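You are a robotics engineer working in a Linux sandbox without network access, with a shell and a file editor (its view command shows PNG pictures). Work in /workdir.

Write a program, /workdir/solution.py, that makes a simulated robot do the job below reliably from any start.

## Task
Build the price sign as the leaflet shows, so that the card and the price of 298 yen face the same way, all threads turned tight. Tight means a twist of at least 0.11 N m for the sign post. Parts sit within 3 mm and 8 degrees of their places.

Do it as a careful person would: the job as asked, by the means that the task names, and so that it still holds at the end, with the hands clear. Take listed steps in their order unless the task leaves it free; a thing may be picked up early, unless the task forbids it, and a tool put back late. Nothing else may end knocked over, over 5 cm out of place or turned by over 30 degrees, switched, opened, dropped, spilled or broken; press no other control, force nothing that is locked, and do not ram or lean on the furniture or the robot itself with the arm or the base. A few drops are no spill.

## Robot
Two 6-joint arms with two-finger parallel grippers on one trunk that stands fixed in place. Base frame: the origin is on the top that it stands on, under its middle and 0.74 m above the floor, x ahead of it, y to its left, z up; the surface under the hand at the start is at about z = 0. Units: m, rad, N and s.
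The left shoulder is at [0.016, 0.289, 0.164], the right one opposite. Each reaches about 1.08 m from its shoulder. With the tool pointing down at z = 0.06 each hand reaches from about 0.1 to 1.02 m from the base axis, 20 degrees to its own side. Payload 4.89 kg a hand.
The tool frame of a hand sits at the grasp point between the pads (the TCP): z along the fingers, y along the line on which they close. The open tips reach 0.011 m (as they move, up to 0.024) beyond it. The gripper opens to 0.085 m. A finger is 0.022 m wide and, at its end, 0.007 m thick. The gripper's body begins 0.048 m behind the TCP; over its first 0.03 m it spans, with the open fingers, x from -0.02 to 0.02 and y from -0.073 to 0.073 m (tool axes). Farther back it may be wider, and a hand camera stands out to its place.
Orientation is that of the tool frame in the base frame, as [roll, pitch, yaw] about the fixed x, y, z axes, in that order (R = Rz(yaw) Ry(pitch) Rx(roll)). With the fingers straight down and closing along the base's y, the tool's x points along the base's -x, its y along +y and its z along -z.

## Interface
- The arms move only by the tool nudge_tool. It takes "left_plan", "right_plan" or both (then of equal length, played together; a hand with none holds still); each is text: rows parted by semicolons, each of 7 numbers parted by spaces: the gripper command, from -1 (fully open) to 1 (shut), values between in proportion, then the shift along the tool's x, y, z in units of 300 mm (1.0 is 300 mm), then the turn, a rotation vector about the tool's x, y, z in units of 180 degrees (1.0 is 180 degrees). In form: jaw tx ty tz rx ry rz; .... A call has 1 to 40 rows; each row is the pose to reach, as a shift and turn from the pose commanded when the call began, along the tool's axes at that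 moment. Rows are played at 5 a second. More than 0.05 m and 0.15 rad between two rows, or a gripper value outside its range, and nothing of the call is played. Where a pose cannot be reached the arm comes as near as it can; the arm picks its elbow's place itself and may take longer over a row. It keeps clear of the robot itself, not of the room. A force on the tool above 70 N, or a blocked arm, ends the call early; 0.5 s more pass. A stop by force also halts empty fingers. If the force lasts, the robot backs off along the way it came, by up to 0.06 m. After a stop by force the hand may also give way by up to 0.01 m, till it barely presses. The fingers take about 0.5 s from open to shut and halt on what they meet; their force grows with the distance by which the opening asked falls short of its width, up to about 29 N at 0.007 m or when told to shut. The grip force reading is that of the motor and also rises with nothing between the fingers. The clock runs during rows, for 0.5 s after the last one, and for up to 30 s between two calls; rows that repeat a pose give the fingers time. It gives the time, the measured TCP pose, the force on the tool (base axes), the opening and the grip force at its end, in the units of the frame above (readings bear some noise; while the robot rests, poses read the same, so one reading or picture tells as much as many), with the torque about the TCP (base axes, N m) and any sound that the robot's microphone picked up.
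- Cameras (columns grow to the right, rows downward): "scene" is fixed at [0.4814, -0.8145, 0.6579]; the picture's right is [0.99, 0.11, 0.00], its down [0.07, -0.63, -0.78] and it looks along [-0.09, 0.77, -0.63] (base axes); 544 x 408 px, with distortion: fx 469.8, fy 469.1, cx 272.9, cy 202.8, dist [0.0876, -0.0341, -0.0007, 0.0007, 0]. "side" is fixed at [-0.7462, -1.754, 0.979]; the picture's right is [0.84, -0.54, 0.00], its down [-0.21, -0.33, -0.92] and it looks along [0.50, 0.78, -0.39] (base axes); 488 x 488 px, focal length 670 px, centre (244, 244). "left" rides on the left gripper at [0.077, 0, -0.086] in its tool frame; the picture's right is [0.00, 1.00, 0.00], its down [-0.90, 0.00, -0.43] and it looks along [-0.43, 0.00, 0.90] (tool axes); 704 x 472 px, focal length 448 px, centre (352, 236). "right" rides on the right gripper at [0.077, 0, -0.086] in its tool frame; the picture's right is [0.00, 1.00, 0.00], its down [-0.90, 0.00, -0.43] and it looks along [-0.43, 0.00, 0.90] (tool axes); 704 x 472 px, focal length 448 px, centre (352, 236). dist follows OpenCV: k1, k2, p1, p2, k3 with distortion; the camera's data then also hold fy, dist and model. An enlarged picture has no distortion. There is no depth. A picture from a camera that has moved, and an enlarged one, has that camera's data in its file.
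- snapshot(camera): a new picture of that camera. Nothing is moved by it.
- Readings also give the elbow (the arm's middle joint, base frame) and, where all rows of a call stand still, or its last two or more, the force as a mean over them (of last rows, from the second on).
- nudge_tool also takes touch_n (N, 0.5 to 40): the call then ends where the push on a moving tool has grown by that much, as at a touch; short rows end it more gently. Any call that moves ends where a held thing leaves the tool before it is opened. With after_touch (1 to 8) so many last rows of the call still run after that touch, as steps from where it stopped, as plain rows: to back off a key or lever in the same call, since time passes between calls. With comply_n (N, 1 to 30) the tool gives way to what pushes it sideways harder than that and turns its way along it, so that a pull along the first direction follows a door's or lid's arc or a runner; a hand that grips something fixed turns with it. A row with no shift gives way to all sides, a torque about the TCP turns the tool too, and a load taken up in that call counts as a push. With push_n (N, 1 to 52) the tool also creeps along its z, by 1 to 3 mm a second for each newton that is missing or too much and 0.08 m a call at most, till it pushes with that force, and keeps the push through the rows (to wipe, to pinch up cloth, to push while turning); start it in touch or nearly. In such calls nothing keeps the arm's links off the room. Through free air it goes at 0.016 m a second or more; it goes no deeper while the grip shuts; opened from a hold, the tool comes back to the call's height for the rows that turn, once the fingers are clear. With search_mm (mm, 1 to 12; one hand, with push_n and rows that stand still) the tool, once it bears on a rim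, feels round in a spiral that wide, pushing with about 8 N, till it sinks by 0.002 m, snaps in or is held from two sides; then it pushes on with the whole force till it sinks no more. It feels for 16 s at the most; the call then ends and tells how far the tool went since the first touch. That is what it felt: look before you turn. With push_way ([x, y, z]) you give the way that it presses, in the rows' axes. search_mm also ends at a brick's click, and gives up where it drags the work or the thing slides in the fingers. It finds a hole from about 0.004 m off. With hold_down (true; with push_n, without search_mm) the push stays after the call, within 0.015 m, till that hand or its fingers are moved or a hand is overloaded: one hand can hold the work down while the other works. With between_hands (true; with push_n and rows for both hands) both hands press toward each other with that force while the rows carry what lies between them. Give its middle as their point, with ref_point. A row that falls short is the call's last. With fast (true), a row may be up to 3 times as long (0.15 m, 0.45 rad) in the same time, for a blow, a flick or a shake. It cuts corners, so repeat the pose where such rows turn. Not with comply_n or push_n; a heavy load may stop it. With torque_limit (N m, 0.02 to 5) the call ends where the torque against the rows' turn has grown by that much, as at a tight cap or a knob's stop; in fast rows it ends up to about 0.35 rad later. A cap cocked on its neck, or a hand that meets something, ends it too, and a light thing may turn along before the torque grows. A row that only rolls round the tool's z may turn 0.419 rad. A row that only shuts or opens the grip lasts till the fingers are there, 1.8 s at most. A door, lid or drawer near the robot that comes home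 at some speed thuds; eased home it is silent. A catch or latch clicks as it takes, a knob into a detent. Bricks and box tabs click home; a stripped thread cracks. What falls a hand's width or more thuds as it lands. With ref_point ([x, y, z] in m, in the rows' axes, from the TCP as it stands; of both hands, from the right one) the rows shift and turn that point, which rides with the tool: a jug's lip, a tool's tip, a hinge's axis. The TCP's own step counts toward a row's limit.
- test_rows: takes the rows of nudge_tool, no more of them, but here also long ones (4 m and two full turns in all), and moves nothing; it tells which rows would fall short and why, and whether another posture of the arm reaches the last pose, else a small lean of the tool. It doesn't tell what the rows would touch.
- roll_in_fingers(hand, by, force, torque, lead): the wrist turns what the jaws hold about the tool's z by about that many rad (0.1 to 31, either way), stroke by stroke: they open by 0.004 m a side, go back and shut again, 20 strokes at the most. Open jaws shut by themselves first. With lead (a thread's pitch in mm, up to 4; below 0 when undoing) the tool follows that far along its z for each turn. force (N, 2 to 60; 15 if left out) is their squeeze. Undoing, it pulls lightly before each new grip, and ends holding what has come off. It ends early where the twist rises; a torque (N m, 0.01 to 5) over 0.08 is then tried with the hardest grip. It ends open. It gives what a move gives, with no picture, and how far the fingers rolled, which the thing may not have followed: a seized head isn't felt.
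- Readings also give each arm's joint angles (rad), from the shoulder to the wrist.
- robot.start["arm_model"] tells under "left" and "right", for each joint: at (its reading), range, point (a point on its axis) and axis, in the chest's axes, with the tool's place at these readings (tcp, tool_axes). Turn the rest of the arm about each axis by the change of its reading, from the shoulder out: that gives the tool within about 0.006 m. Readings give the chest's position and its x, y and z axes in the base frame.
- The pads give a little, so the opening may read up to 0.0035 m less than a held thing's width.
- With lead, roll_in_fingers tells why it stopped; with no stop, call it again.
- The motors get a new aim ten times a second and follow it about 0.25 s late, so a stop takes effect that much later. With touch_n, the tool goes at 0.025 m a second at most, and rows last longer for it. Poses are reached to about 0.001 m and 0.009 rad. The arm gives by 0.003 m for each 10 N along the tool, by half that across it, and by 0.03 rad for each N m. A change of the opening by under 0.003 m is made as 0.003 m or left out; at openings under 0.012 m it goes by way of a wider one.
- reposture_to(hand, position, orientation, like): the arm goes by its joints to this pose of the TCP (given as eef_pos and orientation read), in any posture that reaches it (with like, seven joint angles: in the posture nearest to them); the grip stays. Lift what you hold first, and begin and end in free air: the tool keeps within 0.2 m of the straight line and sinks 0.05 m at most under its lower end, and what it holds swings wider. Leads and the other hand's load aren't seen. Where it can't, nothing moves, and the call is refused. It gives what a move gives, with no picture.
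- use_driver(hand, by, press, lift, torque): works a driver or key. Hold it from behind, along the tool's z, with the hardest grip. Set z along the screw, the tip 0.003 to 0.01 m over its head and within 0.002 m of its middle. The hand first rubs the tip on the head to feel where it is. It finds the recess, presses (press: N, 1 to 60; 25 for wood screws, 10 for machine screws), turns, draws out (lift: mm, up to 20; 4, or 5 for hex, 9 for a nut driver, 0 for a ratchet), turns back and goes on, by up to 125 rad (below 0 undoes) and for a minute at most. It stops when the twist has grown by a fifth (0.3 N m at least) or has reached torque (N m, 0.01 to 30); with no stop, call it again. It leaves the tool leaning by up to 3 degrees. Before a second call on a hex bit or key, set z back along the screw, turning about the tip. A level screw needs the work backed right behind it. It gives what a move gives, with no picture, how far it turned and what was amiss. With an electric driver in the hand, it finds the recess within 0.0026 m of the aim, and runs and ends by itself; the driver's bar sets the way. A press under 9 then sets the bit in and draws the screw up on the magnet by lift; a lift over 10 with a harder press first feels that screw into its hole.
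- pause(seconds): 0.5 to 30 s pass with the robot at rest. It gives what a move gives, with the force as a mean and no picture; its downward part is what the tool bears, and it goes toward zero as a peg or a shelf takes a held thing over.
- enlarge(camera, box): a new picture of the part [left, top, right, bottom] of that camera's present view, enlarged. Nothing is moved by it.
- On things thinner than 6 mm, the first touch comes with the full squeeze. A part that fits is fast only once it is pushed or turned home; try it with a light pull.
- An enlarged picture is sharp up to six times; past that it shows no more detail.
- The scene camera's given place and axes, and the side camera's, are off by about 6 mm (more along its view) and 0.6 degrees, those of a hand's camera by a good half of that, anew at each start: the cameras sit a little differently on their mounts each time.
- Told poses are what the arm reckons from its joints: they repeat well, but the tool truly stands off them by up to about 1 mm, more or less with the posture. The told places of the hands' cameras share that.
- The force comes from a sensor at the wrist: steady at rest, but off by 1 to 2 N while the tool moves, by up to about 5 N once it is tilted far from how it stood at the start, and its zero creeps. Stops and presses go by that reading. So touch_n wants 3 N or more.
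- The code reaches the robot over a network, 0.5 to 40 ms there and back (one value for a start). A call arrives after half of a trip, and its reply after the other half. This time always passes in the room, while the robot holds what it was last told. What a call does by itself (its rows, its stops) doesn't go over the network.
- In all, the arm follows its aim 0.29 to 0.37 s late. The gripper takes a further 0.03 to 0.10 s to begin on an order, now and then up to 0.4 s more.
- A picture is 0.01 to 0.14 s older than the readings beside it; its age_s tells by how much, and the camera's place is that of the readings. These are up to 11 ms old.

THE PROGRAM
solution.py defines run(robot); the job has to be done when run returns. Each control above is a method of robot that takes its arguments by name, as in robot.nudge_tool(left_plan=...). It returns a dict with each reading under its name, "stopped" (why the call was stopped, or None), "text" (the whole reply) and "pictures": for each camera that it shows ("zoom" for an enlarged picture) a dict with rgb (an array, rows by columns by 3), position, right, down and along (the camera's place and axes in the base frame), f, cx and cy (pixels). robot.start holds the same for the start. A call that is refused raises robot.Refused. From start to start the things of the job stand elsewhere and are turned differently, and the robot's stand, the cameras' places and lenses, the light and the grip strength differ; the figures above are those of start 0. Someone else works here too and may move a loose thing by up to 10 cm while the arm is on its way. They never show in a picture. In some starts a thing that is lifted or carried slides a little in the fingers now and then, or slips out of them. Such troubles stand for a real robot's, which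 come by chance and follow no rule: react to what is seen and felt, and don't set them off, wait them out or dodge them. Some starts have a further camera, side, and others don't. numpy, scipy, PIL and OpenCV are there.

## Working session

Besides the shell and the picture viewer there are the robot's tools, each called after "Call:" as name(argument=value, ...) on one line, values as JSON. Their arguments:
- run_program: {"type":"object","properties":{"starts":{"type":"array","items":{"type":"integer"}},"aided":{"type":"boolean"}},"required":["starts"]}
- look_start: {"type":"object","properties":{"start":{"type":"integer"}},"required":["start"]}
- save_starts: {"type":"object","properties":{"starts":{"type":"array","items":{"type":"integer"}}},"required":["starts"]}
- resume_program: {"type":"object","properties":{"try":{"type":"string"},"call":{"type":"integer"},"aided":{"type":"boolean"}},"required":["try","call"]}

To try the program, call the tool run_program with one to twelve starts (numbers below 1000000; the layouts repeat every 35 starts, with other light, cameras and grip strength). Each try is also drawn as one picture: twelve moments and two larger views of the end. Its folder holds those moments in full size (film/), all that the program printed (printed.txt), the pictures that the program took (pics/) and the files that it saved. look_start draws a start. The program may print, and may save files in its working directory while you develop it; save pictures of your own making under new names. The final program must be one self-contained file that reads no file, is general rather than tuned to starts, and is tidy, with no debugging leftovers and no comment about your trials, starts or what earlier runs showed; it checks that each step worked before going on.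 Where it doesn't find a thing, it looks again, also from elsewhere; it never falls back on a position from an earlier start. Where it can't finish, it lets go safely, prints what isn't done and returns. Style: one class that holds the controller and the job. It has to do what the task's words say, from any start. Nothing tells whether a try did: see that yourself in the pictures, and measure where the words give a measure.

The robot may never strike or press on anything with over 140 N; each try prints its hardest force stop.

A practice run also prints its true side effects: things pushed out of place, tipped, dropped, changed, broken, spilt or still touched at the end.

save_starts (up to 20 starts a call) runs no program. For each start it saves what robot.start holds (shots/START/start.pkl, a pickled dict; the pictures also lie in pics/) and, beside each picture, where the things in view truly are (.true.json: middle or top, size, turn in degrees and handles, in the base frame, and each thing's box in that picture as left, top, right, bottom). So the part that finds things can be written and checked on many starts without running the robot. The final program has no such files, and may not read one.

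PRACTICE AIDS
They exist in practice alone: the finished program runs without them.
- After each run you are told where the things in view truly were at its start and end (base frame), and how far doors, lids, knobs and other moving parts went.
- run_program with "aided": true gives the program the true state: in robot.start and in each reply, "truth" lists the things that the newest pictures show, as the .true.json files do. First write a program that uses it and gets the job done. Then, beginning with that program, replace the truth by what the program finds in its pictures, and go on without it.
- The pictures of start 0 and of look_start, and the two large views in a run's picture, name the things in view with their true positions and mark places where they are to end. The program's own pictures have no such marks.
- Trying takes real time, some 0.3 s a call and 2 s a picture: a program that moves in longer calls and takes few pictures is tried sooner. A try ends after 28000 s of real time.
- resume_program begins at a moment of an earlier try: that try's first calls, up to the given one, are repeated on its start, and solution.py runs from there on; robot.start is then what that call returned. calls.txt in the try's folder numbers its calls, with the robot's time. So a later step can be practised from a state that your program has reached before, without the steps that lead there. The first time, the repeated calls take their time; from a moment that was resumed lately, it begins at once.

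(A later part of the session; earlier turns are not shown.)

```bash
cd /workdir/dev; cat p1_head.py p1_parts.py p1_looks.py p2_init.py
```

```text
"""Builds the price sign of the leaflet with two arms and their hand cameras.

Poses are 4 x 4 matrices. A part's frame has its origin in the middle of its underside, z up, x along its
length (the way its print is read) and its printed face toward -y. The sign's frame is that of its foot.
"""
from contextlib import contextmanager, suppress
from functools import cache
from itertools import chain, islice, product

import cv2
import numpy as np
from scipy.ndimage import gaussian_filter1d, map_coordinates
from scipy.optimize import linear_sum_assignment
from scipy.spatial.transform import Rotation

HANDS = ("left", "right")
OTHER = {"left": "right", "right": "left"}
MIRROR = {"left": np.array([1.0, -1.0, 1.0]), "right": np.ones(3)}
UP = np.array([0.0, 0.0, 1.0])
DOWN = np.diag([-1.0, 1.0, -1.0, 1.0])
FULL_OPENING = 0.0852
FINGER_BEADS = 14

# The right arm; the left one is its mirror image.
ARM_BASE = np.array([0.06, -0.42, 0.164])
UPPER_ARM, FOREARM, WRIST_LINK, WRIST_OFFSET, HAND_LENGTH = 0.425, 0.392, 0.1, 0.134, 0.242


class Record:
    """A plain bundle of named values."""

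    def __init__(self, **values):
        vars(self).update(values)


class Trouble(Exception):
    """A step did not work out."""


def shift(x=0.0, y=0.0, z=0.0):
    pose = np.eye(4)
    pose[:3, 3] = x, y, z
    return pose


def turn(x=0.0, y=0.0, z=0.0):
    pose = np.eye(4)
    pose[:3, :3] = Rotation.from_rotvec([x, y, z]).as_matrix()
    return pose


def flat(x, y, z=0.0, yaw=0.0):
    return shift(x, y, z) @ turn(z=yaw)


def moved(pose, points):
    return np.asarray(points) @ pose[:3, :3].T + pose[:3, 3]


def inverse(pose):
    return np.linalg.inv(pose)


def rotation_vector(pose):
    return Rotation.from_matrix(pose[:3, :3]).as_rotvec()


def heading(pose):
    return np.arctan2(pose[1, 0], pose[0, 0])


def wrapped(angle, period=2 * np.pi):
    return (angle + period / 2) % period - period / 2


def apart(a, b):
    """Level distance between the origins of two poses."""
    return np.hypot(*(a[:2, 3] - b[:2, 3]))


def stands(pose):
    return pose[2, 2] > 0.95


def unit(v):
    return v / np.maximum(np.linalg.norm(v, axis=-1, keepdims=True), 1e-12)


def beads(a, b, radius, count):
    """Spheres (x, y, z, radius) on the line from a to b."""
    centres = np.linspace(a, b, count)
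    return np.c_[centres, np.full(count, radius)]


def box(length, width, bottom, top, x=0.0, y=0.0):
    """A solid: its middle, its half sizes and whether it is round."""
    return x, y, (bottom + top) / 2, length / 2, width / 2, (top - bottom) / 2, 0


def drum(diameter, bottom, top, x=0.0):
    return x, 0, (bottom + top) / 2, diameter / 2, diameter / 2, (top - bottom) / 2, 1


CAMERA_TILT = 0.4447
CAMERA = shift(0.077, 0, -0.086) @ turn(y=-CAMERA_TILT) @ turn(z=np.pi / 2)
FOCAL_LENGTH, PICTURE_SIZE = 448.0, np.array([704, 472])
TRUNK = np.vstack([beads([0, 0, 0.01], [0, 0, 0.04], 0.047, 2), beads([-0.1, 0, 0.09], [0.04, 0, 0.09], 0.035, 5),
                   beads([0.02, 0, 0.1], [-0.22, 0, 0.8], 0.028, 22)])

STUDS = (-0.105, 0.105)
RAIL = [box(0.21, 0.017, 0, 0.022), *(drum(0.025, 0, 0.022, x) for x in STUDS)]
SHAPES = {kind: np.array(solids) for kind, solids in {
    "foot": [box(0.26, 0.09, 0, 0.01), *(drum(0.008, 0.01, 0.021, x) for x in STUDS)],
    "post": [drum(0.022, 0, 0.04), drum(0.01, 0.04, 0.151)],
    "black rail": RAIL,
    "red rail": RAIL,
    "tile": [box(0.036, 0.005, 0, 0.056)],
    "tube": [drum(0.022, 0, 0.052)],
    "cap": [drum(0.022, 0, 0.026)],
    "card": [box(0.17, 0.004, 0, 0.09)],
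    "flag": [box(0.04, 0.018, 0, 0.016), box(0.058, 0.004, 0.016, 0.065)],
    "peg block": [box(0.15, 0.06, 0, 0.012)],
    "tile rack": [box(0.26, 0.044, 0, 0.02)],
    "card rack": [box(0.2, 0.06, 0, 0.02)],
    "leaflet": [box(0.42, 0.19 - y, 0, 0.023 + y * 1.45, y=0.095 + y / 2) for y in np.arange(12) * 0.0152],
}.items()}

ROUND = np.arange(12) * np.pi / 6
ROUND_KINDS = ("post", "tube", "cap")
RAILS = ("black rail", "red rail")
LEANING = ("tile", "card")
# The turns about the upright after which a part looks the same.
TURNS = {**dict.fromkeys(ROUND_KINDS, ROUND), **dict.fromkeys((*RAILS, "flag"), (0, np.pi)), **dict.fromkeys(LEANING, (0,))}


def pinch(height, width, opening, places=(0,), frame=np.eye(4), mounts=True):
    """A way to hold a part: a frame in it whose y the fingers close along, the places along its x (the best first),
    the part's width there, the opening to come with, and whether the part can be mounted like that."""
    return Record(frame=shift(z=height) @ frame, width=width, opening=opening, places=places, mounts=mounts)


ENDWISE, EDGEWISE = turn(x=np.pi / 2), turn(z=np.pi / 2)
# A part that stands is taken by its first pinch.
PINCHES = {
    "post": [pinch(0.119, 0.01, 0.032), pinch(0.026, 0.022, 0.042, mounts=False),
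             *(pinch(height, 0.01, 0.022, mounts=False) for height in (0.058, 0.082))],
    **dict.fromkeys(RAILS, [pinch(0.016, 0.017, 0.036, (0, -0.04, 0.04, -0.07, 0.07)),
                            pinch(0.011, 0.022, 0.034, (0, -0.04, 0.04, -0.07, 0.07), ENDWISE, mounts=False)]),
    "tile": [pinch(0.037, 0.005, 0.022), pinch(0.019, 0.005, 0.022, mounts=False),
             pinch(0.028, 0.056, 0.068, frame=ENDWISE, mounts=False),
             *(pinch(height, 0.036, 0.046, frame=EDGEWISE, mounts=False) for height in (0.043, 0.028, 0.013))],
    "tube": [pinch(0.033, 0.022, 0.042), pinch(0.026, 0.052, 0.068, frame=ENDWISE, mounts=False)],
    "cap": [pinch(0.0155, 0.022, 0.042), pinch(0.013, 0.026, 0.042, frame=ENDWISE, mounts=False)],
    "card": [pinch(0.062, 0.004, 0.026), *(pinch(height, 0.004, 0.032, (0, -0.06, 0.06), mounts=False) for height in (0.025, 0.065))],
    "flag": [pinch(0.037, 0.004, 0.026, (0, -0.012, 0.012)), pinch(0.0416, 0.058, 0.072, frame=EDGEWISE, mounts=False)],
}
SLOTS = (-0.0642, -0.0214, 0.0214, 0.0642)
RACK_SLOTS = (-0.1, -0.05, 0, 0.05, 0.1)
PEGS = (-0.04, 0.04)
# The leaflet's steps: the part, its seat along and above the foot, and how far it slides in.
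STEPS = [*(("post", x, 0.01, 0.011) for x in STUDS),
         ("black rail", 0, 0.05, 0.111),
         *((f"tile {mark}", x, 0.056, 0.016) for mark, x in zip(("2", "9", "8", "yen"), SLOTS)),
         *(("tube", x, 0.072, 0.089) for x in STUDS),
         ("red rail", 0, 0.124, 0.037),
         *(("cap", x, 0.146, 0.015) for x in STUDS),
         ("card", 0, 0.13, 0.016),
         ("flag", 0, 0.208, 0.012)]
# How far over its seat a part may bear and count as put in; a post first meets its thread.
BEARING = {"post": (0.0018, 0.007), **dict.fromkeys(RAILS, (-0.005, 0.01))}
# Twists on a post: with a margin over what counts as tight, and at the firm end of its thread.
TIGHT, FIRM = 0.135, 0.24
# The seconds after which a step is not tried anew.
PATIENCE = 1000
PINCH_DEPTH = 0.012
# The slope of a finger that goes under the lying card, and how far it goes.
SCOOP_SLOPE, SCOOP_DEPTH = np.radians(32), 0.02
SCOOP_OPENING, CLAMP_OPENING = 0.023, 0.02
TILTS = np.radians([0, 12, -12, 24, -24, 36, -36, 45, -45, 54, -54, 63, -63])
ALL_TILTS = np.radians(np.arange(-180, 180, 9))
PARKS = (-0.9, -1.5, -2.2)
LEVELS = (0.15, 0.2, 0.25, 0.3, 0.35, 0.42)


# What the cameras see of each thing: convex pieces, each with the tint that sets it off and whether it belongs to
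# the thing's outline or is a mark on its surface.
def block(length, width, bottom, top, x=0.0):
    return np.unique(list(product((x - length / 2, x + length / 2), (-width / 2, width / 2), (bottom, top))), axis=0)


def rounded(length, width, height, radius):
    """A block with all its edges rounded."""
    insets = radius * (1 - np.cos(np.radians([0, 45, 90])))
    return np.vstack([block(length - 2 * a, width - 2 * a, b, height - b) for a, b in zip(insets, insets[::-1])])


def rings(*sizes, x=0.0):
    """Points on level circles, each given by its diameter and height."""
    angles = np.arange(28) * np.pi / 14
    return np.vstack([np.c_[x + diameter / 2 * np.cos(angles), diameter / 2 * np.sin(angles), np.full(28, z)] for diameter, z in sizes])


def sheet(left, right, front, back):
    """A patch on the leaflet's slope."""
    return np.array([(x, y, 0.002 + 1.428 * y) for x in (left, right) for y in (front, back)])


def body(tint, *pieces):
    return [(tint, True, piece) for piece in pieces]


def marks(tint, *pieces):
    return [(tint, False, piece) for piece in pieces]


RAIL_BODY = [block(0.21, 0.017, 0, 0.022), *(rings((0.025, 0), (0.025, 0.022), x=x) for x in STUDS)]
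STAR = [np.array([(0.03 * np.cos(angle), y, 0.0416 + 0.024 * np.sin(angle)) for angle in ROUND[first::3] + np.pi / 12
                  for y in (-0.002, 0.002)]) for first in range(3)]
LOOKS = {
    "foot": body("dark", rounded(0.26, 0.09, 0.01, 0.003)) + marks("bright", *(rings((0.0062, 0.021), x=x) for x in STUDS)),
    "post": marks("bright", rings((0.022, 0.04)), rings((0.0066, 0.151))),
    "black rail": body("dark", *RAIL_BODY) + marks("dim", *(block(0.0373, 0.0054, 0.022, 0.022, x) for x in SLOTS)),
    "red rail": body("red", *RAIL_BODY) + marks("dim", block(0.172, 0.005, 0.022, 0.022)),
    "tile": body("yellow", block(0.036, 0.005, 0, 0.056)) + marks("any", block(0.036, 0.005, 0.056, 0.056)),
    "tube": marks("shiny", rings((0.022, 0.052))) + marks("dark", rings((0.0126, 0.052)))
    + body("any", rings((0.022, 0), (0.022, 0.052))),
    "cap": body("red", rings((0.022, 0), (0.022, 0.019), (0.017, 0.0235), (0.006, 0.026))),
    "card": marks("bright", block(0.17, 0.004, 0.09, 0.09)) + body("shiny", block(0.17, 0.004, 0, 0.09)),
    "flag": body("orange", block(0.04, 0.0184, 0, 0.016), *STAR),
    "peg block": body("wood", rounded(0.15, 0.06, 0.012, 0.0015)),
    "tile rack": body("wood", block(0.26, 0.044, 0, 0.02)) + marks("dim", *(block(0.038, 0.0056, 0.02, 0.02, x) for x in RACK_SLOTS)),
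    "card rack": body("wood", block(0.2, 0.06, 0, 0.02)),
    "leaflet": marks("ink", sheet(0.059, 0.193, 0.012, 0.036)) + marks("bright", sheet(-0.21, 0.21, 0, 0.184)),
}
LOOKS_LYING = {**LOOKS, "card": body("shiny", block(0.17, 0.004, 0, 0.09)), "tube": body("bright", rings((0.022, 0), (0.022, 0.052))),
               "post": body("bright", rings((0.022, 0), (0.022, 0.04)), rings((0.01, 0.04), (0.01, 0.151)))}
BODY = {kind: pieces[0][0] for kind, pieces in LOOKS.items() if pieces[0][1]}


def looks(kind, pose):
    return (LOOKS if stands(pose) else LOOKS_LYING)[kind]


def resting(kind, *rotations):
    """The poses of a part that rests on the table, turned like this."""
    corners = np.vstack([piece for *_, piece in LOOKS[kind] + LOOKS_LYING[kind]])
    return [shift(z=-moved(rotation, corners)[:, 2].min()) @ rotation for rotation in rotations]


# How a part may come to rest when it falls over, the plainest pose first.
ON_ITS_BACK = turn(x=-np.pi / 2)
FALLEN = {"post": resting("post", turn(y=1.625)), "tube": resting("tube", turn(y=np.pi / 2)), "cap": resting("cap", turn(y=np.pi / 2)),
          **dict.fromkeys(RAILS, resting("red rail", ON_ITS_BACK, turn(y=0.15))),
          "card": resting("card", *(turn(*slope) @ ON_ITS_BACK for slope in ((0, 0), (0.24, 0), (0, 0.13), (0.65, 0), (1.15, 0)))),
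          "flag": resting("flag", turn(x=-0.14) @ ON_ITS_BACK, turn(y=1.33)),
          "tile": resting("tile", *(turn(*slope) @ ON_ITS_BACK
                                    for slope in ((0, 0), (0.55, 0), (0, 0.55), (1.1, 0), (0, 1.2), (0, np.pi / 2))))}
# A tile or the card that drops into a slot askew stands on a corner and bears on the slot's end.
COCKED = {kind: [shift(side * corner) @ turn(y=side * angle) @ shift(-side * half) for side in (1, -1) for corner, angle in ways]
          for kind, half, ways in (
              ("tile", 0.018, [(0.0185 * np.cos(2 * angle), angle) for angle in np.radians([10, 21, 33, 45, 57, 68])]),
              ("card", 0.085, [(x, np.arctan(0.014 / (x + 0.086))) for x in np.arange(0.002, 0.08, 0.011)]))}
# The card on each of its four edges, in a slot's frame.
ON_EDGE = resting("card", *(turn(y=angle) @ shift(z=-0.045) for angle in ROUND[::3]))
# How a part is put down on its way from upside down to upright.
LAID = {**{kind: [rests[0] @ turn(z=yaw) for yaw in (0, np.pi)] for kind, rests in FALLEN.items()}, "card": ON_EDGE[1::2]}
# By the width that it is held across: how a fallen rail has to lean when it is let go, to tip on by a quarter turn.
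TIPPED = {width: [shift(z=0.02) @ rest for rest in resting("red rail", turn(x=angle), turn(x=-angle))]
          for width, angle in ((0.022, np.radians(38)), (0.017, np.radians(123)))}
FAINT = 0.03
# The least and the most redness, yellowness and brightness (the table's is 1) of each tint.
COLOURS = {"red": ((0.27, -0.1, 0.2), (1, 0.13, 1.1)), "orange": ((0.22, 0.14, 0.2), (1, 0.6, 1.1)),
           "yellow": ((-0.05, 0.26, 0.4), (0.15, 1, 2)), "wood": ((0.045, 0.075, 0.55), (0.16, 0.25, 1.5)),
           "dark": ((-0.06, -0.08, 0), (0.05, 0.04, 0.62)), "ink": ((-0.06, -0.08, 0), (1, 0.08, 0.62)),
           **dict.fromkeys(("bright", "shiny"), ((-0.05, -0.1, 1.16), (0.07, 0.08, 9)))}
# What stands on the table and how many of it, in the order in which it is looked for.
STOCK = {"foot": 1, "tile rack": 1, "card rack": 1, "peg block": 1, "red rail": 1, "black rail": 1, "leaflet": 1,
         "post": 2, "flag": 1, "cap": 2, "tube": 2}
TABLE = (-0.2, -0.7), (0.72, 0.68)
FAR_SIDE = (0.25, -0.7), TABLE[1]
CELL = 0.002
# Where the right hand's camera first looks down from (x, y, yaw), and the parts of its picture that show the fingers.
SURVEY = (0.24, -0.02, 0.4), (0.42, -0.05, 0), (0.4, -0.4, 0), (0.27, -0.34, 0)
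FINGER_WINDOWS = (0, 295, 264, 472), (440, 295, 704, 472)
SURE = 0.55
# Points on the printed part of a face, in rows from the top.
PRINTS = {kind: np.array([[(x, -front, z) for x in np.linspace(-half, half, 25)] for z in np.linspace(top, bottom, 33)])
          for kind, (half, front, top, bottom) in {"tile": (0.016, 0.0026, 0.054, 0.017), "card": (0.08, 0.0035, 0.085, 0.025)}.items()}
# Points on a rail's top, in rows along its slots.
PRINTS.update(dict.fromkeys(RAILS, np.array([[(slot + x, y, 0.022) for slot in SLOTS for x in np.linspace(-0.014, 0.014, 8)]
                                             for y in np.linspace(-0.006, 0.006, 13)])))
MARKS = "2", "5", "8", "9", "yen"
GLYPHS = np.array([[[sign == "#" for sign in glyph] for glyph in row.split()] for row in """\
    ...#####...  .#########.  ...#####...  ...#####...  ...........
    .#########.  .#########.  .#########.  ..########.  ...........
    .##########  .####......  ##########.  .##########  ...........
    #####..####  .###.......  ####...####  .####..####  ...........
    #####..####  .########..  ####..#####  #####..####  ###########
    .#....#####  .#########.  .#########.  #####..####  ##..###..##
    ......####.  .####.#####  .########..  .##########  ##...#...##
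    .....####..  .......####  ##########.  .##########  ##...#...##
    ....#####..  .......####  ####...####  ...########  ###########
    ..#####....  ####...####  ####..#####  .......####  ###########
    ..####.....  #####..####  ####..#####  .####..####  ##.......##
    .##########  ###########  ##########.  .####.#####  ##.......##
    ###########  .#########.  .#########.  .#########.  ##......###
    ###########  ..#######..  ..#######..  ..#######..  ##.....####""".splitlines()], float).swapaxes(0, 1)

# A finger as boxes (length, distance from the pad's face, width, back and front end behind the tip) ...
FINGER = [(0.0235, -0.0004, 0.008, 0.04, -0.0008), (0.022, 0.002, 0.02, 0.08, 0.01), (0.042, 0.002, 0.07, 0.1, 0.039)]
# ... and the edges that the camera sees of it when it is fully open (mm).
FINGER_EDGES = [("dark", (10.16, 43.8, 9.05), (10.16, 48.1, 9.05)),
                ("dark", (-6, 42.6, 11.25), (6, 42.6, 11.25)),
                ("dark", (-10.97, 42.633, -22.75), (-10.97, 42.606, 5.25)),
                ("dark", (10.97, 49.175, 6.25), (10.97, 49.18, 0.25)),
                ("bright", (10.97, 49.184, -3.75), (10.97, 49.204, -23.75)),
                ("bright", (10.97, 48.64, -26.14), (10.97, 45.14, -26.14))]


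class SignBuilder:
    def __init__(self, robot):
        self.robot, self.reading = robot, robot.start
        self.mishaps = Trouble, robot.Refused
        self.aim = {hand: self.tool(hand) for hand in HANDS}
        self.jaw = dict.fromkeys(HANDS, -1.0)
        self.held = dict.fromkeys(HANDS)
        self.busy = "right"
        self.things, self.sign, self.misses = [], None, []
        self.steps = [Record(name=name, holder=None, seat=shift(x, 0, height), entry=entry, part=None, is_done=False, failures=[])
                      for name, x, height, entry in STEPS]
        self.is_in_doubt = False
        self.headroom = 0.29
        self.mounts = dict.fromkeys(HANDS, CAMERA)
        self.greys = dict.fromkeys(HANDS, np.full(3, 140.0))
```

```bash
cd /workdir/dev; sed -n 1,320p p5_job.py
```

```text
    # ------------------------------------------------------------------ taking

    def look_at_part(self, hand, part):
        """Measures anew where the part stands; tells whether it is about where it was thought to be."""
        views, holder = [self.picture(hand)], part.holder
        if holder:
            fit = self.locate_on_table(views, holder.kind, holder.pose, 0.002, 0.004, holder)
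            if fit.count > 40 and fit.share < 0.25:
                return False
            if fit.count > 40 and fit.share > 0.7:
                self.place(holder, fit.pose)
        if holder and part.kind in LEANING:
            fit = self.locate_seated(views, part, part.pose)
        else:
            fit = self.locate_on_table(views, part.kind, part.pose, 0.002, 0.005, part)
        is_seen = fit.share > (SURE if stands(part.pose) else 0.4)
        if is_seen:
            self.place(part, fit.pose)
        return is_seen

    def find_again(self, part, places):
        """Seeks a part that is lost; it may face any way now."""
        self.seek(part, self.empty_slots(part)[::2] if part.kind == "tile" else places + [part.home] * bool(part.home))
        if part.kind in PRINTS:
            # What cannot be read where it lies is read once it has been set aside.
            with suppress(Trouble):
                self.read([part])

    def approach(self, part, target):
        """Brings a hand just over the part and looks at it on the way; begins anew if it is not there any more."""
        for _ in range(5):
            demands = [(1, 8, 0)] * (not stands(part.pose)) + [(2, 16, -0.02), (np.inf, 16, -0.02)]
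            way = next(filter(None, (self.choose_grasp(part, target, *demand) for demand in demands)), None)
            if way is None:
                self.misses.clear()
                raise Trouble(f"no hand gets at the {part.name}")
            hand = way.hand
            self.misses.append(way.tool)
            self.make_way(hand, way.park)
            self.set_opening(hand, way.pinch.opening)
            self.travel(hand, self.stand_off(way.tool))
            if self.look_at_part(hand, part):
                grasp = part.pose @ inverse(way.grip)
                self.follow(hand, self.through([self.aim[hand], self.stand_off(grasp), shift(z=0.03) @ grasp], 0.03))
                if self.look_at_part(hand, part):
                    return way
                self.go(hand, self.stand_off(grasp))
            self.find_again(part, [])
        raise Trouble(f"the {part.name} is never where it was seen")

    def take(self, part, target):
        """Lifts the part; tells with which hand, and whether that grip can mount it."""
        if part.kind == "card" and abs(part.pose[2, 1]) > 0.6:
            return self.scoop(part), False
        way = self.approach(part, target)
        hand, grasp = way.hand, part.pose @ inverse(way.grip)
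        self.play(hand, self.line(self.aim[hand], grasp, 0.005) + [grasp], touch_n=8)
        if self.tool(hand)[2, 3] > grasp[2, 3] + 0.0025:
            raise Trouble(f"the fingers met something on their way to the {part.name}")
        self.move_fingers(hand, 0)
        self.held[hand], part.holder, part.pinch = part, None, way.pinch
        part.grip = part.first_grip = self.squared(inverse(self.tool(hand)) @ part.pose, part)
        self.check_hold(hand)
        self.go(hand, shift(z=0.03) @ grasp, 0.012)
        self.check_hold(hand)
        self.misses.clear()
        return hand, way.direct

    @staticmethod
    def squared(grip, part):
        """The grip as the pads make it: the part midway between them and flush with them."""
        frame = grip @ part.pinch.frame
        side = np.array([0, 1.0 if part.kind in ROUND_KINDS and part.pinch.frame[2, 2] > 0.5 else np.sign(frame[1, 1]), 0])
        axis = unit(frame[:3, 2] * [1, 0, 1])
        square = shift(frame[0, 3], 0, frame[2, 3])
        square[:3, :3] = np.c_[np.cross(side, axis), side, axis]
        return square @ inverse(part.pinch.frame)

    def has_hold(self, hand):
        return abs(self.opening(hand) - self.held[hand].pinch.width) < 0.003 + 0.02 * self.held[hand].pinch.width

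    def check_hold(self, hand):
        if not self.has_hold(hand):
            raise Trouble(f"the {self.held[hand].name} is not between the fingers")

    def find_load(self, view, hand):
        """The best fit of a held part that may have slid down or swung between the pads, with the grip that it shows;
        its share is 0 if the picture cannot tell."""
        part, tool, is_own = self.held[hand], self.tool(hand), view.hand == hand
        frame, fits = part.pinch.frame, []
        may_swing = part.kind in (*RAILS, "post") or not is_own or not part.pinch.mounts
        freedom = 0.0002 if is_own and part.pinch.mounts else 0.003, 0.0004, 0.004, 0.004, 0.04 if may_swing else 0.002, 0.003
        guesses = [(part.grip, 0.005 * k, 0) for k in (0, -1, *range(1, 8))] + [(part.first_grip, 0, 0)]
        guesses += [(part.grip, 0, 0.15 * k) for k in range(-6, 7) if k and may_swing]
        for grip, drop, swing in guesses:
            guess = shift(z=-drop) @ tool @ grip @ frame @ turn(y=swing) @ inverse(frame)
            fit = self.locate([view], part.kind, guess, freedom, 0.009 if swing else 0.0035, part, frame)
            fit.grip, fit.rating = self.squared(inverse(tool) @ fit.pose, part), fit.share - 2 * abs(drop) - 0.1 * abs(swing)
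            fits.append(fit)
        most = max(1, *(fit.count for fit in fits))
        best = max(fits, key=lambda fit: (fit.rating + 0.2 * fit.count / most) * (fit.count > 12))
        best.share *= fits[0].count > 12
        return best

    def look_at_load(self, view, hand):
        """Notes a slide or swing of the held part that its hand's own camera shows; tells whether that camera can tell."""
        part = self.held[hand]
        self.check_hold(hand)
        if part.kind == "card":
            return False
        fit, coarse = self.find_load(view, hand), 2 if part.kind in RAILS else 1
        change = inverse(part.grip) @ fit.grip
        if fit.share > SURE and (abs(change[2, 3]) > 0.0025 * coarse or np.linalg.norm(rotation_vector(change)) > 0.04 * coarse):
            part.grip, part.pose = fit.grip, fit.pose
        return fit.share > 0.65 and part.kind not in RAILS and part.pinch.mounts and abs(part.grip[2, 2]) > 0.85

    def second_look(self, hand, place, final):
        """Measures the held part from the side with the other hand's camera, against what it is to go on."""
        part, other = self.held[hand], OTHER[hand]
        outline = self.corners(part.kind)
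        points = np.vstack([moved(part.pose, outline[outline[:, 2] < 0.02] * 1.05),
                            moved(shift(z=place.entry + 0.001) @ final, outline[outline[:, 2] == 0])])
        options = [option for side in (1, -1) for option in self.vantages(other, points, side * self.aim[hand][:3, 1])]
        self.set_opening(other, FULL_OPENING)
        options.sort(key=lambda option: -option.rating)
        poses = next(filter(None, (self.way_to(other, option.tool) for option in options[:6])), None)
        if poses is None:
            return
        parked = self.aim[other]
        with suppress(Trouble):
            self.follow(other, poses)
        view = self.picture(other)
        fit = self.locate_with_load([view], place.holder, (0.002, 0.002, 0.001, 0, 0, 0.005), 0.004)
        if fit.share > 0.4:
            view.tool = place.holder.pose @ inverse(fit.pose) @ view.tool
        fit = self.find_load(view, hand)
        if fit.share > 0.5:
            part.grip, part.pose = fit.grip, fit.pose
        self.travel(other, parked)

    # ------------------------------------------------------------------ picking up the card when it lies flat

    def scoop_way(self, card, pose, spare):
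        """How a finger gets under the top edge of the card at this pose and how the shut hand lifts that edge,
        with that much room to spare for the palm; or None."""
        side, ways = np.sign(pose[2, 1]), []
        raised = pose @ turn(x=-side * max(SCOOP_SLOPE - np.arcsin(pose[2, 2]), 0))
        lift = shift(*moved(raised, [0, 0, 0.09]) - moved(pose, [0, 0, 0.09]) + 0.002 * UP)
        for hand, yaw, bearing in product(HANDS, (0, np.pi), PARKS[:2]):
            held = shift(z=0.09 - SCOOP_DEPTH) @ turn(z=yaw) @ DOWN @ shift(z=-self.tip_reach(SCOOP_OPENING))
            end, under = raised @ held, inverse(lift) @ raised @ shift(y=side * (SCOOP_OPENING / 2 - 0.002)) @ held
            start = shift(*0.01 * unit(pose[:3, 2] * [1, 1, 0])) @ under
            way = Record(hand=hand, park=bearing, start=start, under=under, end=end, grip=inverse(held), pinch=card.pinch)
            spheres = np.vstack([self.hand_shape(tool, SCOOP_OPENING)[-6:] for tool in (start, under)])
            parked = self.park_pose(OTHER[hand], bearing)
            gap = min(self.work_gap(hand, tool, SCOOP_OPENING, parked, card) for tool in (start @ shift(z=-0.06), start, under, end))
            if (gap > -0.004 and self.hand_shape(under, SCOOP_OPENING)[:, 2].min() > 0.005 and self.room_gap(spheres, card) > spare
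                    and any(self.placing(hand, card, way, self.pose_of(slot), [0], parked)[1] > 0 for slot in self.empty_slots(card))):
                way.rating = min(gap, 0.003) + 0.0005 * (bearing - abs(self.arm_shape(hand, start).roll))
                ways.append(way)
        return max(ways, key=lambda way: way.rating, default=None)

    def scoop(self, card):
        """Takes the lying card by its top edge, or by either long edge if its print is hidden; tells with which hand."""
        card.pinch = PINCHES["card"][0]
        for _ in range(3):
            if way := next(filter(None, (self.scoop_way(card, pose, 0.011) for pose in self.readings(card))), None):
                break
            self.lay_on_rack(card)
            self.find_again(card, [])
        else:
            raise Trouble("no finger gets under the card")
        hand = way.hand
        self.make_way(hand, way.park)
        self.set_opening(hand, SCOOP_OPENING)
        self.travel(hand, way.start @ shift(z=-0.06))
        if self.play(hand, self.through([self.aim[hand], way.start, way.under], 0.005) + [way.under], touch_n=8):
            raise Trouble("the fingers met something on their way under the card")
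        self.move_fingers(hand, 0)
        self.go(hand, way.end, 0.01)
        self.held[hand], card.holder = card, None
        card.grip = card.first_grip = way.grip
        self.go(hand, shift(z=0.04) @ way.end, 0.012)
        self.check_hold(hand)
        return hand

    def readings(self, card):
        """The poses that the card may have, for all that is known of its print."""
        return [card.pose] if card.is_read else [card.pose, self.upended(card)]

    def carry_plan(self, card):
        """Poses for the lying card's middle that bring it onto a rack with its top edge jutting out, and both tools in that frame."""
        face_up = card.pose[2, 1] < 0
        middle = shift(z=0.045) @ turn(z=np.pi * (not face_up)) @ inverse(ON_ITS_BACK)
        goals = [rack.pose @ flat(0, 0, 0.023, yaw) @ shift(along, SHAPES[rack.kind][0, 3 + (quarter + 1) % 2] - 0.012) @ turn(z=skew)
                 for rack in (self.the("card rack"), self.the("tile rack")) for quarter, yaw in enumerate(ROUND[::3])
                 for along in ((0,) if quarter % 2 else (0, -0.05, 0.05)) for skew in (0, 0.3, -0.3)]
        pairs = [(pose @ middle, goal) for pose in self.readings(card) for goal in goals]
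        pairs.sort(key=lambda pair: apart(*pair) + 0.1 * abs(wrapped(heading(pair[0]) - heading(pair[1]))))

        def has_room(hand, tool, other_tool):
            alone, paired = (self.body_gap(hand, tool, CLAMP_OPENING, other)
                             for other in (self.park_pose(OTHER[hand], PARKS[-1]), other_tool))
            return alone > -0.008 and paired > -0.035 and self.room_gap(
                np.vstack([self.hand_shape(tool, CLAMP_OPENING), self.arm_shape(hand, tool).bulk]), card) > -0.003

        def is_clear(pose, tools, gap):
            return (self.gap_around(card, pose @ inverse(middle)) > gap
                    and all(has_room(hand, pose @ tools[hand], pose @ tools[OTHER[hand]]) for hand in tools))
        for start, goal in pairs:
            if not is_clear(shift(z=0.004) @ goal, {}, 0.003) or not self.scoop_way(card, goal @ inverse(middle), 0.018):
                continue
            for *yaws, end in product((0, np.pi), repeat=3):
                tools = {hand: turn(z=end + side) @ flat(-0.096, 0, self.tip_reach(CLAMP_OPENING) - 0.002, yaw) @ DOWN
                         for hand, side, yaw in zip(HANDS, (0, np.pi), yaws)}
                for height in (0.06, 0.1, 0.2) if is_clear(start, tools, -1) and is_clear(goal, tools, -1) else ():
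                    keys = [start, self.at_height(start, height), self.at_height(goal, height), goal]
                    if all(is_clear(pose, tools, 0.015) for pose in self.line(*keys[1:3], 0.03)):
                        for step in np.arange(0.006, 0.036, 0.002):
                            if len(poses := self.through(keys, step)) < 35:
                                return [start] * 5 + poses + [goal], tools
        raise Trouble("the two hands find no way to lift the card")

    def lay_on_rack(self, card):
        """Clamps the lying card between the sides of the finger tips of both hands and lays it on a rack."""
        poses, tools = self.carry_plan(card)
        beside = {hand: poses[0] @ shift(np.sign(tool[0, 3]) * 0.005, 0, -0.002) @ tool for hand, tool in tools.items()}
        self.make_way("right", PARKS[0])
        for hand in ("right", "left"):
            self.set_opening(hand, CLAMP_OPENING)
            self.travel(hand, beside[hand] @ shift(z=-0.03))
        rows = {}
        for hand in HANDS:
            if self.play(hand, self.line(self.aim[hand], beside[hand], 0.003) + [beside[hand]], touch_n=3):
                self.play(hand, [self.aim[hand] @ shift(z=-0.001)] * 2)
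            if self.tool(hand)[2, 3] > beside[hand][2, 3] + 0.009:
                raise Trouble("a finger does not get down beside the card")
            rows |= self.plan(hand, [pose @ inverse(poses[0]) @ self.aim[hand] for pose in poses])
        self.reading = self.robot.nudge_tool(**rows, push_n=18, between_hands=True)
        self.aim = {hand: self.tool(hand) for hand in HANDS}
        card.pose = poses[-1] @ inverse(poses[0]) @ card.pose
        for hand in HANDS:
            outward = unit((self.aim[hand] - self.aim[OTHER[hand]])[:3, 3])
            self.go(hand, shift(*0.008 * outward + 0.002 * UP) @ self.aim[hand], 0.004)
        for hand in HANDS:
            self.go(hand, shift(z=0.06) @ self.aim[hand])

    # ------------------------------------------------------------------ putting in place

    def lookout(self, hand, goal, entry):
        """The tool's pose for a look at the goal: over it, or beside it if the held part would hide it."""
        part = self.held[hand]
        over = shift(z=entry + 0.05) @ goal @ inverse(part.grip)
        if part.kind not in RAILS:
            return over
        ahead = unit(over[:3, 0] * [1, 1, 0])
        return max((shift(*0.04 * ahead + side * over[:3, 1] + 0.01 * UP) @ over for side in (0.09, -0.09)),
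                   key=lambda tool: min(self.travel_gaps(hand, tool)[:2]))

    def find_holder(self, hand, holder, views):
        """Looks for a holder that does not show as it should: from either side with the same hand, then with the other."""
        start = self.aim[hand]
        for side in (0.08, -0.08):
            if poses := self.way_within_reach(hand, shift(*side * start[:3, 1] + 0.06 * UP) @ start):
                self.follow(hand, poses)
                views.append(self.picture(hand))
            if self.track(views, holder):
                return
        self.seek_holder(holder, views)
        self.make_way(hand, PARKS[0])

    def hover(self, hand, place, from_the_side):
        """Brings the held part over its place, wherever that is now, and measures both; gives the part's goal."""
        part, holder, is_found = self.held[hand], place.holder, False
        for _ in range(4):
            angle, gap = self.placing(hand, part, part, holder.pose @ place.seat, TURNS[part.kind])
            if gap < -0.004:
                raise Trouble(f"the {part.name} sits too far askew in the fingers")
            seat, grip = place.seat @ turn(z=angle), part.grip
            self.travel(hand, self.lookout(hand, holder.pose @ seat, place.entry))
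            view = self.picture(hand)
            is_plain = self.look_at_load(view, hand)
            if not self.confirm([view], holder) and not is_found:
                self.find_holder(hand, holder, [view])
                is_found = True
                continue
            goal = holder.pose @ seat
            if part.kind == "flag":
                goal = self.on_card(view, goal)
            if from_the_side or not is_plain:
                self.go(hand, shift(z=place.entry + 0.04) @ goal @ inverse(part.grip) if part.kind in RAILS else self.aim[hand], 0.02)
                self.second_look(hand, place, goal)
            if np.linalg.norm(rotation_vector(inverse(grip) @ part.grip)) < 0.06:
                return goal
        raise Trouble(f"the {part.name} does not get over its place")

    def on_card(self, view, goal):
        """The flag's goal moved onto the card's top edge, as the card leans in its slot."""
        card = self.the("card")
        fit = self.locate_seated([view], card, card.pose)
        edge = moved(inverse(goal) @ fit.pose @ turn(x=fit.lean), [0, 0, 0.09])
        return goal @ shift(y=edge[1] * (fit.share > 0.5))

    def height_over(self, hand, goal):
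        return (self.tool(hand) @ self.held[hand].grip)[2, 3] - goal[2, 3]

    def lower(self, hand, goal, force):
        """Lowers the held part, slowly where it may meet something, till it bears; tells how far above the goal."""
        way, drops = self.height_over(hand, goal) + 0.007, [0.0]
        while drops[-1] < way:
            drops.append(drops[-1] + (0.005 if 0.008 < drops[-1] < way - 0.02 else 0.002))
        self.play(hand, [shift(z=-min(drop, way)) @ self.aim[hand] for drop in drops[1:] + [way]], touch_n=force)
        self.check_hold(hand)
        return self.height_over(hand, goal)

    def feel_in(self, hand):
        """Pushes the held part down on the rim that it bears on and feels round for the opening."""
        self.play(hand, [self.aim[hand]] * 3, push_n=8, search_mm=4, push_way=(-UP @ self.aim[hand][:3, :3]).tolist())
        self.aim[hand] = self.tool(hand)
        self.check_hold(hand)
```

```bash
cd /workdir/dev; sed -n 321,621p p5_job.py; cat p6_run.py
```

```text
    def insert(self, hand, goal, entry):
        """Feels the held part into its seat; tells whether it bears there."""
        part = self.held[hand]
        least, most = BEARING.get(part.kind, (-0.005, 0.005))
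        mouth = shift(z=entry + 0.006) @ goal @ inverse(part.grip)
        self.go(hand, shift(z=0.025) @ mouth, 0.02)
        if not self.play(hand, self.line(self.aim[hand], mouth, 0.005), touch_n=5):
            self.play(hand, [shift(*(mouth - self.tool(hand))[:3, 3]) @ self.aim[hand]] * 2)
            self.lower(hand, goal, 5)
        if self.height_over(hand, goal) > max(most, entry - 0.005):
            self.feel_in(hand)
        if self.height_over(hand, goal) > (most if part.kind == "post" else 0.002):
            self.lower(hand, goal, 10)
        if self.height_over(hand, goal) > most and part.kind not in RAILS:
            self.look_at_load(self.picture(hand), hand)
        height = self.height_over(hand, goal)
        if not least < height < most:
            self.go(hand, shift(z=entry + 0.03 - height) @ self.aim[hand], 0.01)
        return least < height < most

    def put(self, hand, place):
        """Carries the held part to a place and puts it in by sight and touch; gives its pose there."""
        for attempt in range(3):
            goal = self.hover(hand, place, attempt > 0)
            if self.insert(hand, goal, place.entry):
                return goal
        raise Trouble(f"the {self.held[hand].name} does not go into its place")

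    def let_go(self, hand, pose, holder=None):
        """Opens the fingers and draws back from the part, which stays at this pose on the holder or settles on the table."""
        part, self.held[hand] = self.held[hand], None
        part.holder = holder
        self.place(part, pose if holder else resting(part.kind, pose)[0])
        self.move_fingers(hand, min(part.pinch.width + 0.014, part.pinch.opening))
        self.draw_back(hand)

    def set_aside(self, hand, target):
        """Puts the held part in a slot or on the table, to take it anew."""
        part = self.held[hand]
        self.look_at_load(self.picture(hand), hand)
        place = self.stopover(hand, target, 1) or self.stopover(hand, None, 1)
        if place is None:
            raise Trouble(f"there is no room to set the {part.name} down")
        if place.holder:
            part.home = place
            self.let_go(hand, self.put(hand, place), place.holder)
            if not part.is_read:
                self.read([part])
        else:
            self.travel(hand, shift(z=0.05) @ place.seat @ inverse(part.grip))
            self.look_at_load(self.picture(hand), hand)
            self.go(hand, shift(z=0.03) @ place.seat @ inverse(part.grip), 0.02)
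            self.lower(hand, resting(part.kind, place.seat)[0], 4)
            self.let_go(hand, place.seat)
            if part.kind in RAILS and not (stands(part.pose) and part.is_read):
                self.find_again(part, [])

    def put_down(self, hand):
        """Lowers the held part onto the table just as it sits in the fingers, or else onto what is under it, and lets go."""
        part = self.held[hand]
        goal, = resting(part.kind, turn(*rotation_vector(part.pose)))
        goal[:2, 3] = part.pose[:2, 3]
        for place in islice(self.free_spots(hand, part, resting(part.kind, turn(*rotation_vector(DOWN @ part.grip)))), 40):
            if poses := self.way_within_reach(hand, shift(z=0.05) @ place.seat @ inverse(part.grip)):
                self.follow(hand, poses)
                goal = place.seat
                break
        self.lower(hand, shift(z=-0.01) @ goal, 4)
        self.let_go(hand, part.pose)

    # ------------------------------------------------------------------ screwing a post on

    def run_down(self, hand, post):
        """Rolls the rod of a post that stands on its stud between the upright fingers till its thread is snug."""
        hold, yaw = PINCHES["post"][0], heading(self.aim[hand] @ turn(z=np.pi / 2)) - np.pi / 2
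        rod = flat(*post.pose[:3, 3], yaw) @ hold.frame @ DOWN @ shift(z=-PINCH_DEPTH)
        off = inverse(rod) @ self.aim[hand]
        if abs(off[2, 3]) > 0.006 or off[2, 2] < np.cos(0.05):
            self.move_fingers(hand, hold.opening)
            self.play(hand, self.line(self.aim[hand], rod, 0.005) + [rod], touch_n=8)
        for _ in range(4):
            self.reading = self.robot.roll_in_fingers(hand=hand, by=12.0, force=20, torque=0.09, lead=1.25)
            self.aim[hand] = self.tool(hand)
            self.set_opening(hand, self.opening(hand))
            if self.reading["stopped"]:
                break
        post.is_snug = "twist" in (self.reading["stopped"] or "")
        if not post.is_snug:
            raise Trouble("the post's thread does not take")

    def sleeve_grip(self, post):
        """The hand, its park for the other arm and its pose on the post's thick sleeve that leave most room to turn."""
        def rating(option):
            hand, bearing, tool = option
            poses = [self.about(post, -angle) @ tool @ shift(z=-back) for angle in (0, 0.3, 0.6) for back in (0, 0.03, 0.07)]
            gap = min(self.work_gap(hand, pose, 0.045, self.park_pose(OTHER[hand], bearing), post) for pose in poses)
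            roll = rotation_vector(inverse(tool) @ self.aim[hand])[2]
            return min(gap, 0.012) + 0.002 * (hand == self.busy) + 0.001 * bearing - 0.003 * abs(roll)
        centre = shift(*post.pose[:3, 3] + 0.026 * UP)
        tools = [centre @ turn(z=yaw) @ turn(y=-0.66) @ DOWN @ shift(0.004, 0, -PINCH_DEPTH) for yaw in np.arange(24) * np.pi / 12]
        return max(product(HANDS, PARKS[:2], tools), key=rating)

    @staticmethod
    def about(post, angle):
        return shift(*post.pose[:3, 3]) @ turn(z=angle) @ shift(*-post.pose[:3, 3])

    def twist(self, hand, post):
        """The torque that the post puts on the hand, about the post's axis."""
        lever = self.tool(hand)[:3, 3] - post.pose[:3, 3]
        return self.reading[hand + "_torque"][2] + np.cross(lever, self.force(hand))[2]

    def mean_twist(self, hand, post, count):
        twists = [self.twist(hand, post)]
        for _ in range(count - 1):
            self.reading = self.robot.pause(seconds=0.5)
            twists.append(self.twist(hand, post))
        return np.mean(twists)

    def tighten(self, post):
        """Turns the post by its sleeve, which gives the fingers more hold than the rod, to the firm end of its thread."""
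        for stroke in range(4):
            hand, bearing, tool = self.sleeve_grip(post)
            self.make_way(hand, bearing)
            self.set_opening(hand, 0.045)
            self.travel(hand, tool @ shift(z=-0.07))
            self.go(hand, tool @ shift(z=-0.03), 0.02)
            fit = self.locate_with_load([self.picture(hand)], self.sign, (0.002, 0.002, 0, 0, 0, 0.02), 0.005)
            if fit.share < 0.35 or apart(fit.pose @ post.seat, post.pose) > 0.004:
                raise Trouble("the foot is not where it was")
            if self.play(hand, self.line(self.aim[hand], tool, 0.005) + [tool], touch_n=8):
                raise Trouble("the fingers met something on their way to the post's sleeve")
            zero, twists = self.mean_twist(hand, post, 6), [0.0]
            self.move_fingers(hand, 0)
            for angle in np.linspace(0.033, 0.6, 18):
                self.play(hand, [self.about(post, -angle) @ tool] * 3)
                twists.append(self.mean_twist(hand, post, 2) - zero)
                if min(twists[-2:]) > FIRM:
                    break
            self.move_fingers(hand, 0.045)
            self.go(hand, self.aim[hand] @ shift(z=-0.07), 0.02)
            if min(twists[-2:]) > FIRM or stroke and np.mean(twists[-6:]) > TIGHT:
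                return
        raise Trouble("the post does not get tight")

    def screw_home(self, post, target):
        """Runs a post that stands on its stud down, unless that is done, and tightens it."""
        if not post.is_snug:
            hand = self.approach(post, target).hand
            self.run_down(hand, post)
            self.draw_back(hand)
        self.place(post, self.pose_of(target))
        self.tighten(post)

    # ------------------------------------------------------------------ the job

    def is_home(self, part, place):
        off = inverse(place.seat) @ part.seat if part.holder is place.holder else shift(1)
        play = 0.003, 0.003, BEARING["post"][1] if part.kind == "post" else 0.003
        return (np.abs(off[:3, 3]) < play).all() and off[2, 2] > np.cos(0.1) and (part.kind not in LEANING or off[0, 0] > 0)

    def sits(self, view, part, least=0):
        """Tells whether the picture shows the part where it was put, by at least so many points on its edges."""
        fit = self.locate_seated([view], part, part.pose)
        return (fit.share > (SURE if part.kind == "tube" else 0.4) and fit.count >= least
                and np.abs((fit.pose - part.pose)[:3, 3]).max() < 0.003)

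    def loose_steps(self):
        """The done steps whose parts could be knocked off the sign; the red rail shuts in what is under it."""
        steps = [step for step in self.steps if step.is_done and step.name not in ("post", "black rail")]
        return steps[max((index for index, step in enumerate(steps) if step.name == "red rail"), default=0):]

    def inspect(self):
        """Looks the sign over from its front or back; the step of a part that has gone from it is to be done again."""
        unseen, views = self.loose_steps(), []
        while unseen and len(views) < 3:
            facing = self.sign.pose[:3, 1] * (1 if len(views) == 1 else -1)
            points = np.vstack([moved(step.part.pose, self.corners(step.part.kind)) for step in unseen]) + 0.026 * facing
            views.append(self.picture(self.go_and_look(points, facing, views)))
            self.seek_holder(self.sign, views)
            unseen = [step for step in unseen if not self.sits(views[-1], step.part, 20)]
        self.is_in_doubt = False
        gone = [step for step in unseen if self.locate_seated(views, step.part, step.part.pose).count > 25]
        for step in gone:
            step.is_done, step.part.holder = False, None
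        if gone:
            raise Trouble(f"the {gone[0].name} is no longer in its place")

    def straighten(self, hand, tool):
        """The card has play in its slot: pinches the flag at the tool's pose, over the slot, till the card stands upright."""
        card = self.the("card")
        for _ in range(3):
            fit = self.locate_seated([self.picture(hand)], card, card.pose)
            if fit.share < 0.5 or abs(fit.lean) < 0.02:
                return
            self.set_opening(hand, 0.03)
            self.go(hand, tool @ shift(z=-0.05))
            self.go(hand, tool, 0.01)
            for opening in (0, 0.008, 0.026):
                self.move_fingers(hand, opening)
            self.go(hand, tool @ shift(z=-0.06), 0.02)

    def lies_on_foot(self, part):
        return not part.holder and self.distance_to(self.sign, moved(part.pose, self.corners(part.kind)) * [1, 1, 0]).min() < 0.012

    def bring(self, part, target):
        """Takes the part in a grip that suits its place and puts it there. A sign that may have been upset is looked over
        first, once the part is off it."""
        for _ in range(6):
            if self.is_in_doubt and not self.lies_on_foot(part):
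                self.inspect()
            hand, direct = self.take(part, target)
            if direct and part.is_read and not self.is_in_doubt:
                break
            self.set_aside(hand, target)
        else:
            raise Trouble(f"no grip on the {part.name} suits its place")
        goal = self.put(hand, target)
        if part.kind == "post":
            self.run_down(hand, part)
        if part.kind == "flag":
            lean = shift(*(self.pose_of(target) - goal)[:3, 3])
            goal = lean @ goal
            self.go(hand, lean @ self.aim[hand], 0.002)
        tool = self.aim[hand]
        self.let_go(hand, goal, self.sign)
        if not self.sits(self.picture(hand), part):
            raise Trouble(f"the {part.name} did not stay in its place")
        if part.kind == "flag":
            self.straighten(hand, tool)

    def still_holds(self, hand):
        """Tells whether the hand has its part yet; opens the fingers if it has lost it."""
        part = self.held[hand]
        if part:
            self.play(hand, [self.aim[hand]] * 3)
            if not self.has_hold(hand):
                self.held[hand], part.pose = None, self.at_height(part.pose, 0)
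                self.move_fingers(hand, part.pinch.opening)
        return bool(self.held[hand])

    def free_hands(self, target=None):
        """After a mishap: puts down what is still held and draws the hands back."""
        for hand in HANDS:
            with suppress(*self.mishaps):
                if self.still_holds(hand):
                    self.set_aside(hand, target)
            if self.still_holds(hand):
                self.put_down(hand)
            if self.aim[hand][2, 3] < 0.25:
                self.draw_back(hand)

    def mount(self, step):
        """Does a step of the leaflet, from wherever an earlier try has left its part."""
        if step.part:
            self.free_hands(step)
            self.find_again(step.part, [step])
        else:
            loose = [thing for thing in self.things if thing.name == step.name and all(thing is not other.part for other in self.steps)]
            step.part = min(loose, key=lambda thing: apart(thing.pose, self.pose_of(step)))
        self.is_in_doubt |= step.name == "red rail"
        if not self.is_home(step.part, step):
            self.bring(step.part, step)
        if step.name == "post":
            self.screw_home(step.part, step)
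        step.is_done = True
        if not self.steps_left():
            self.inspect()

    def attempt(self, step):
        """One try at a step; gives the job up once the step has failed too often or for too long."""
        began = self.reading["clock"]
        try:
            self.mount(step)
        except self.mishaps as mishap:
            print(f"{step.name}: {mishap}")
            self.is_in_doubt = bool(self.loose_steps())
            step.failures.append(self.reading["clock"] - began)
            if len(step.failures) > 9 or sum(step.failures) > PATIENCE:
                raise Trouble(f"the {step.name} could not be mounted") from mishap

    def steps_left(self):
        return [step for step in self.steps if not step.is_done]

    def build(self):
        """Does the leaflet's steps in their order, as far as they succeed, and leaves the hands empty and clear."""
        try:
            self.survey()
            for step in self.steps:
                step.holder = self.sign
            while self.steps_left():
                self.attempt(self.steps_left()[0])
        except self.mishaps as mishap:
            print(f"Giving up: {mishap}.")
            with suppress(*self.mishaps):
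                self.free_hands()
        for hand in HANDS:
            with suppress(*self.mishaps):
                self.park(hand)
        left = ", ".join(step.name for step in self.steps_left())
        print(f"Not done: {left}." if left else "The sign is built.")

def run(robot):
    SignBuilder(robot).build()
```

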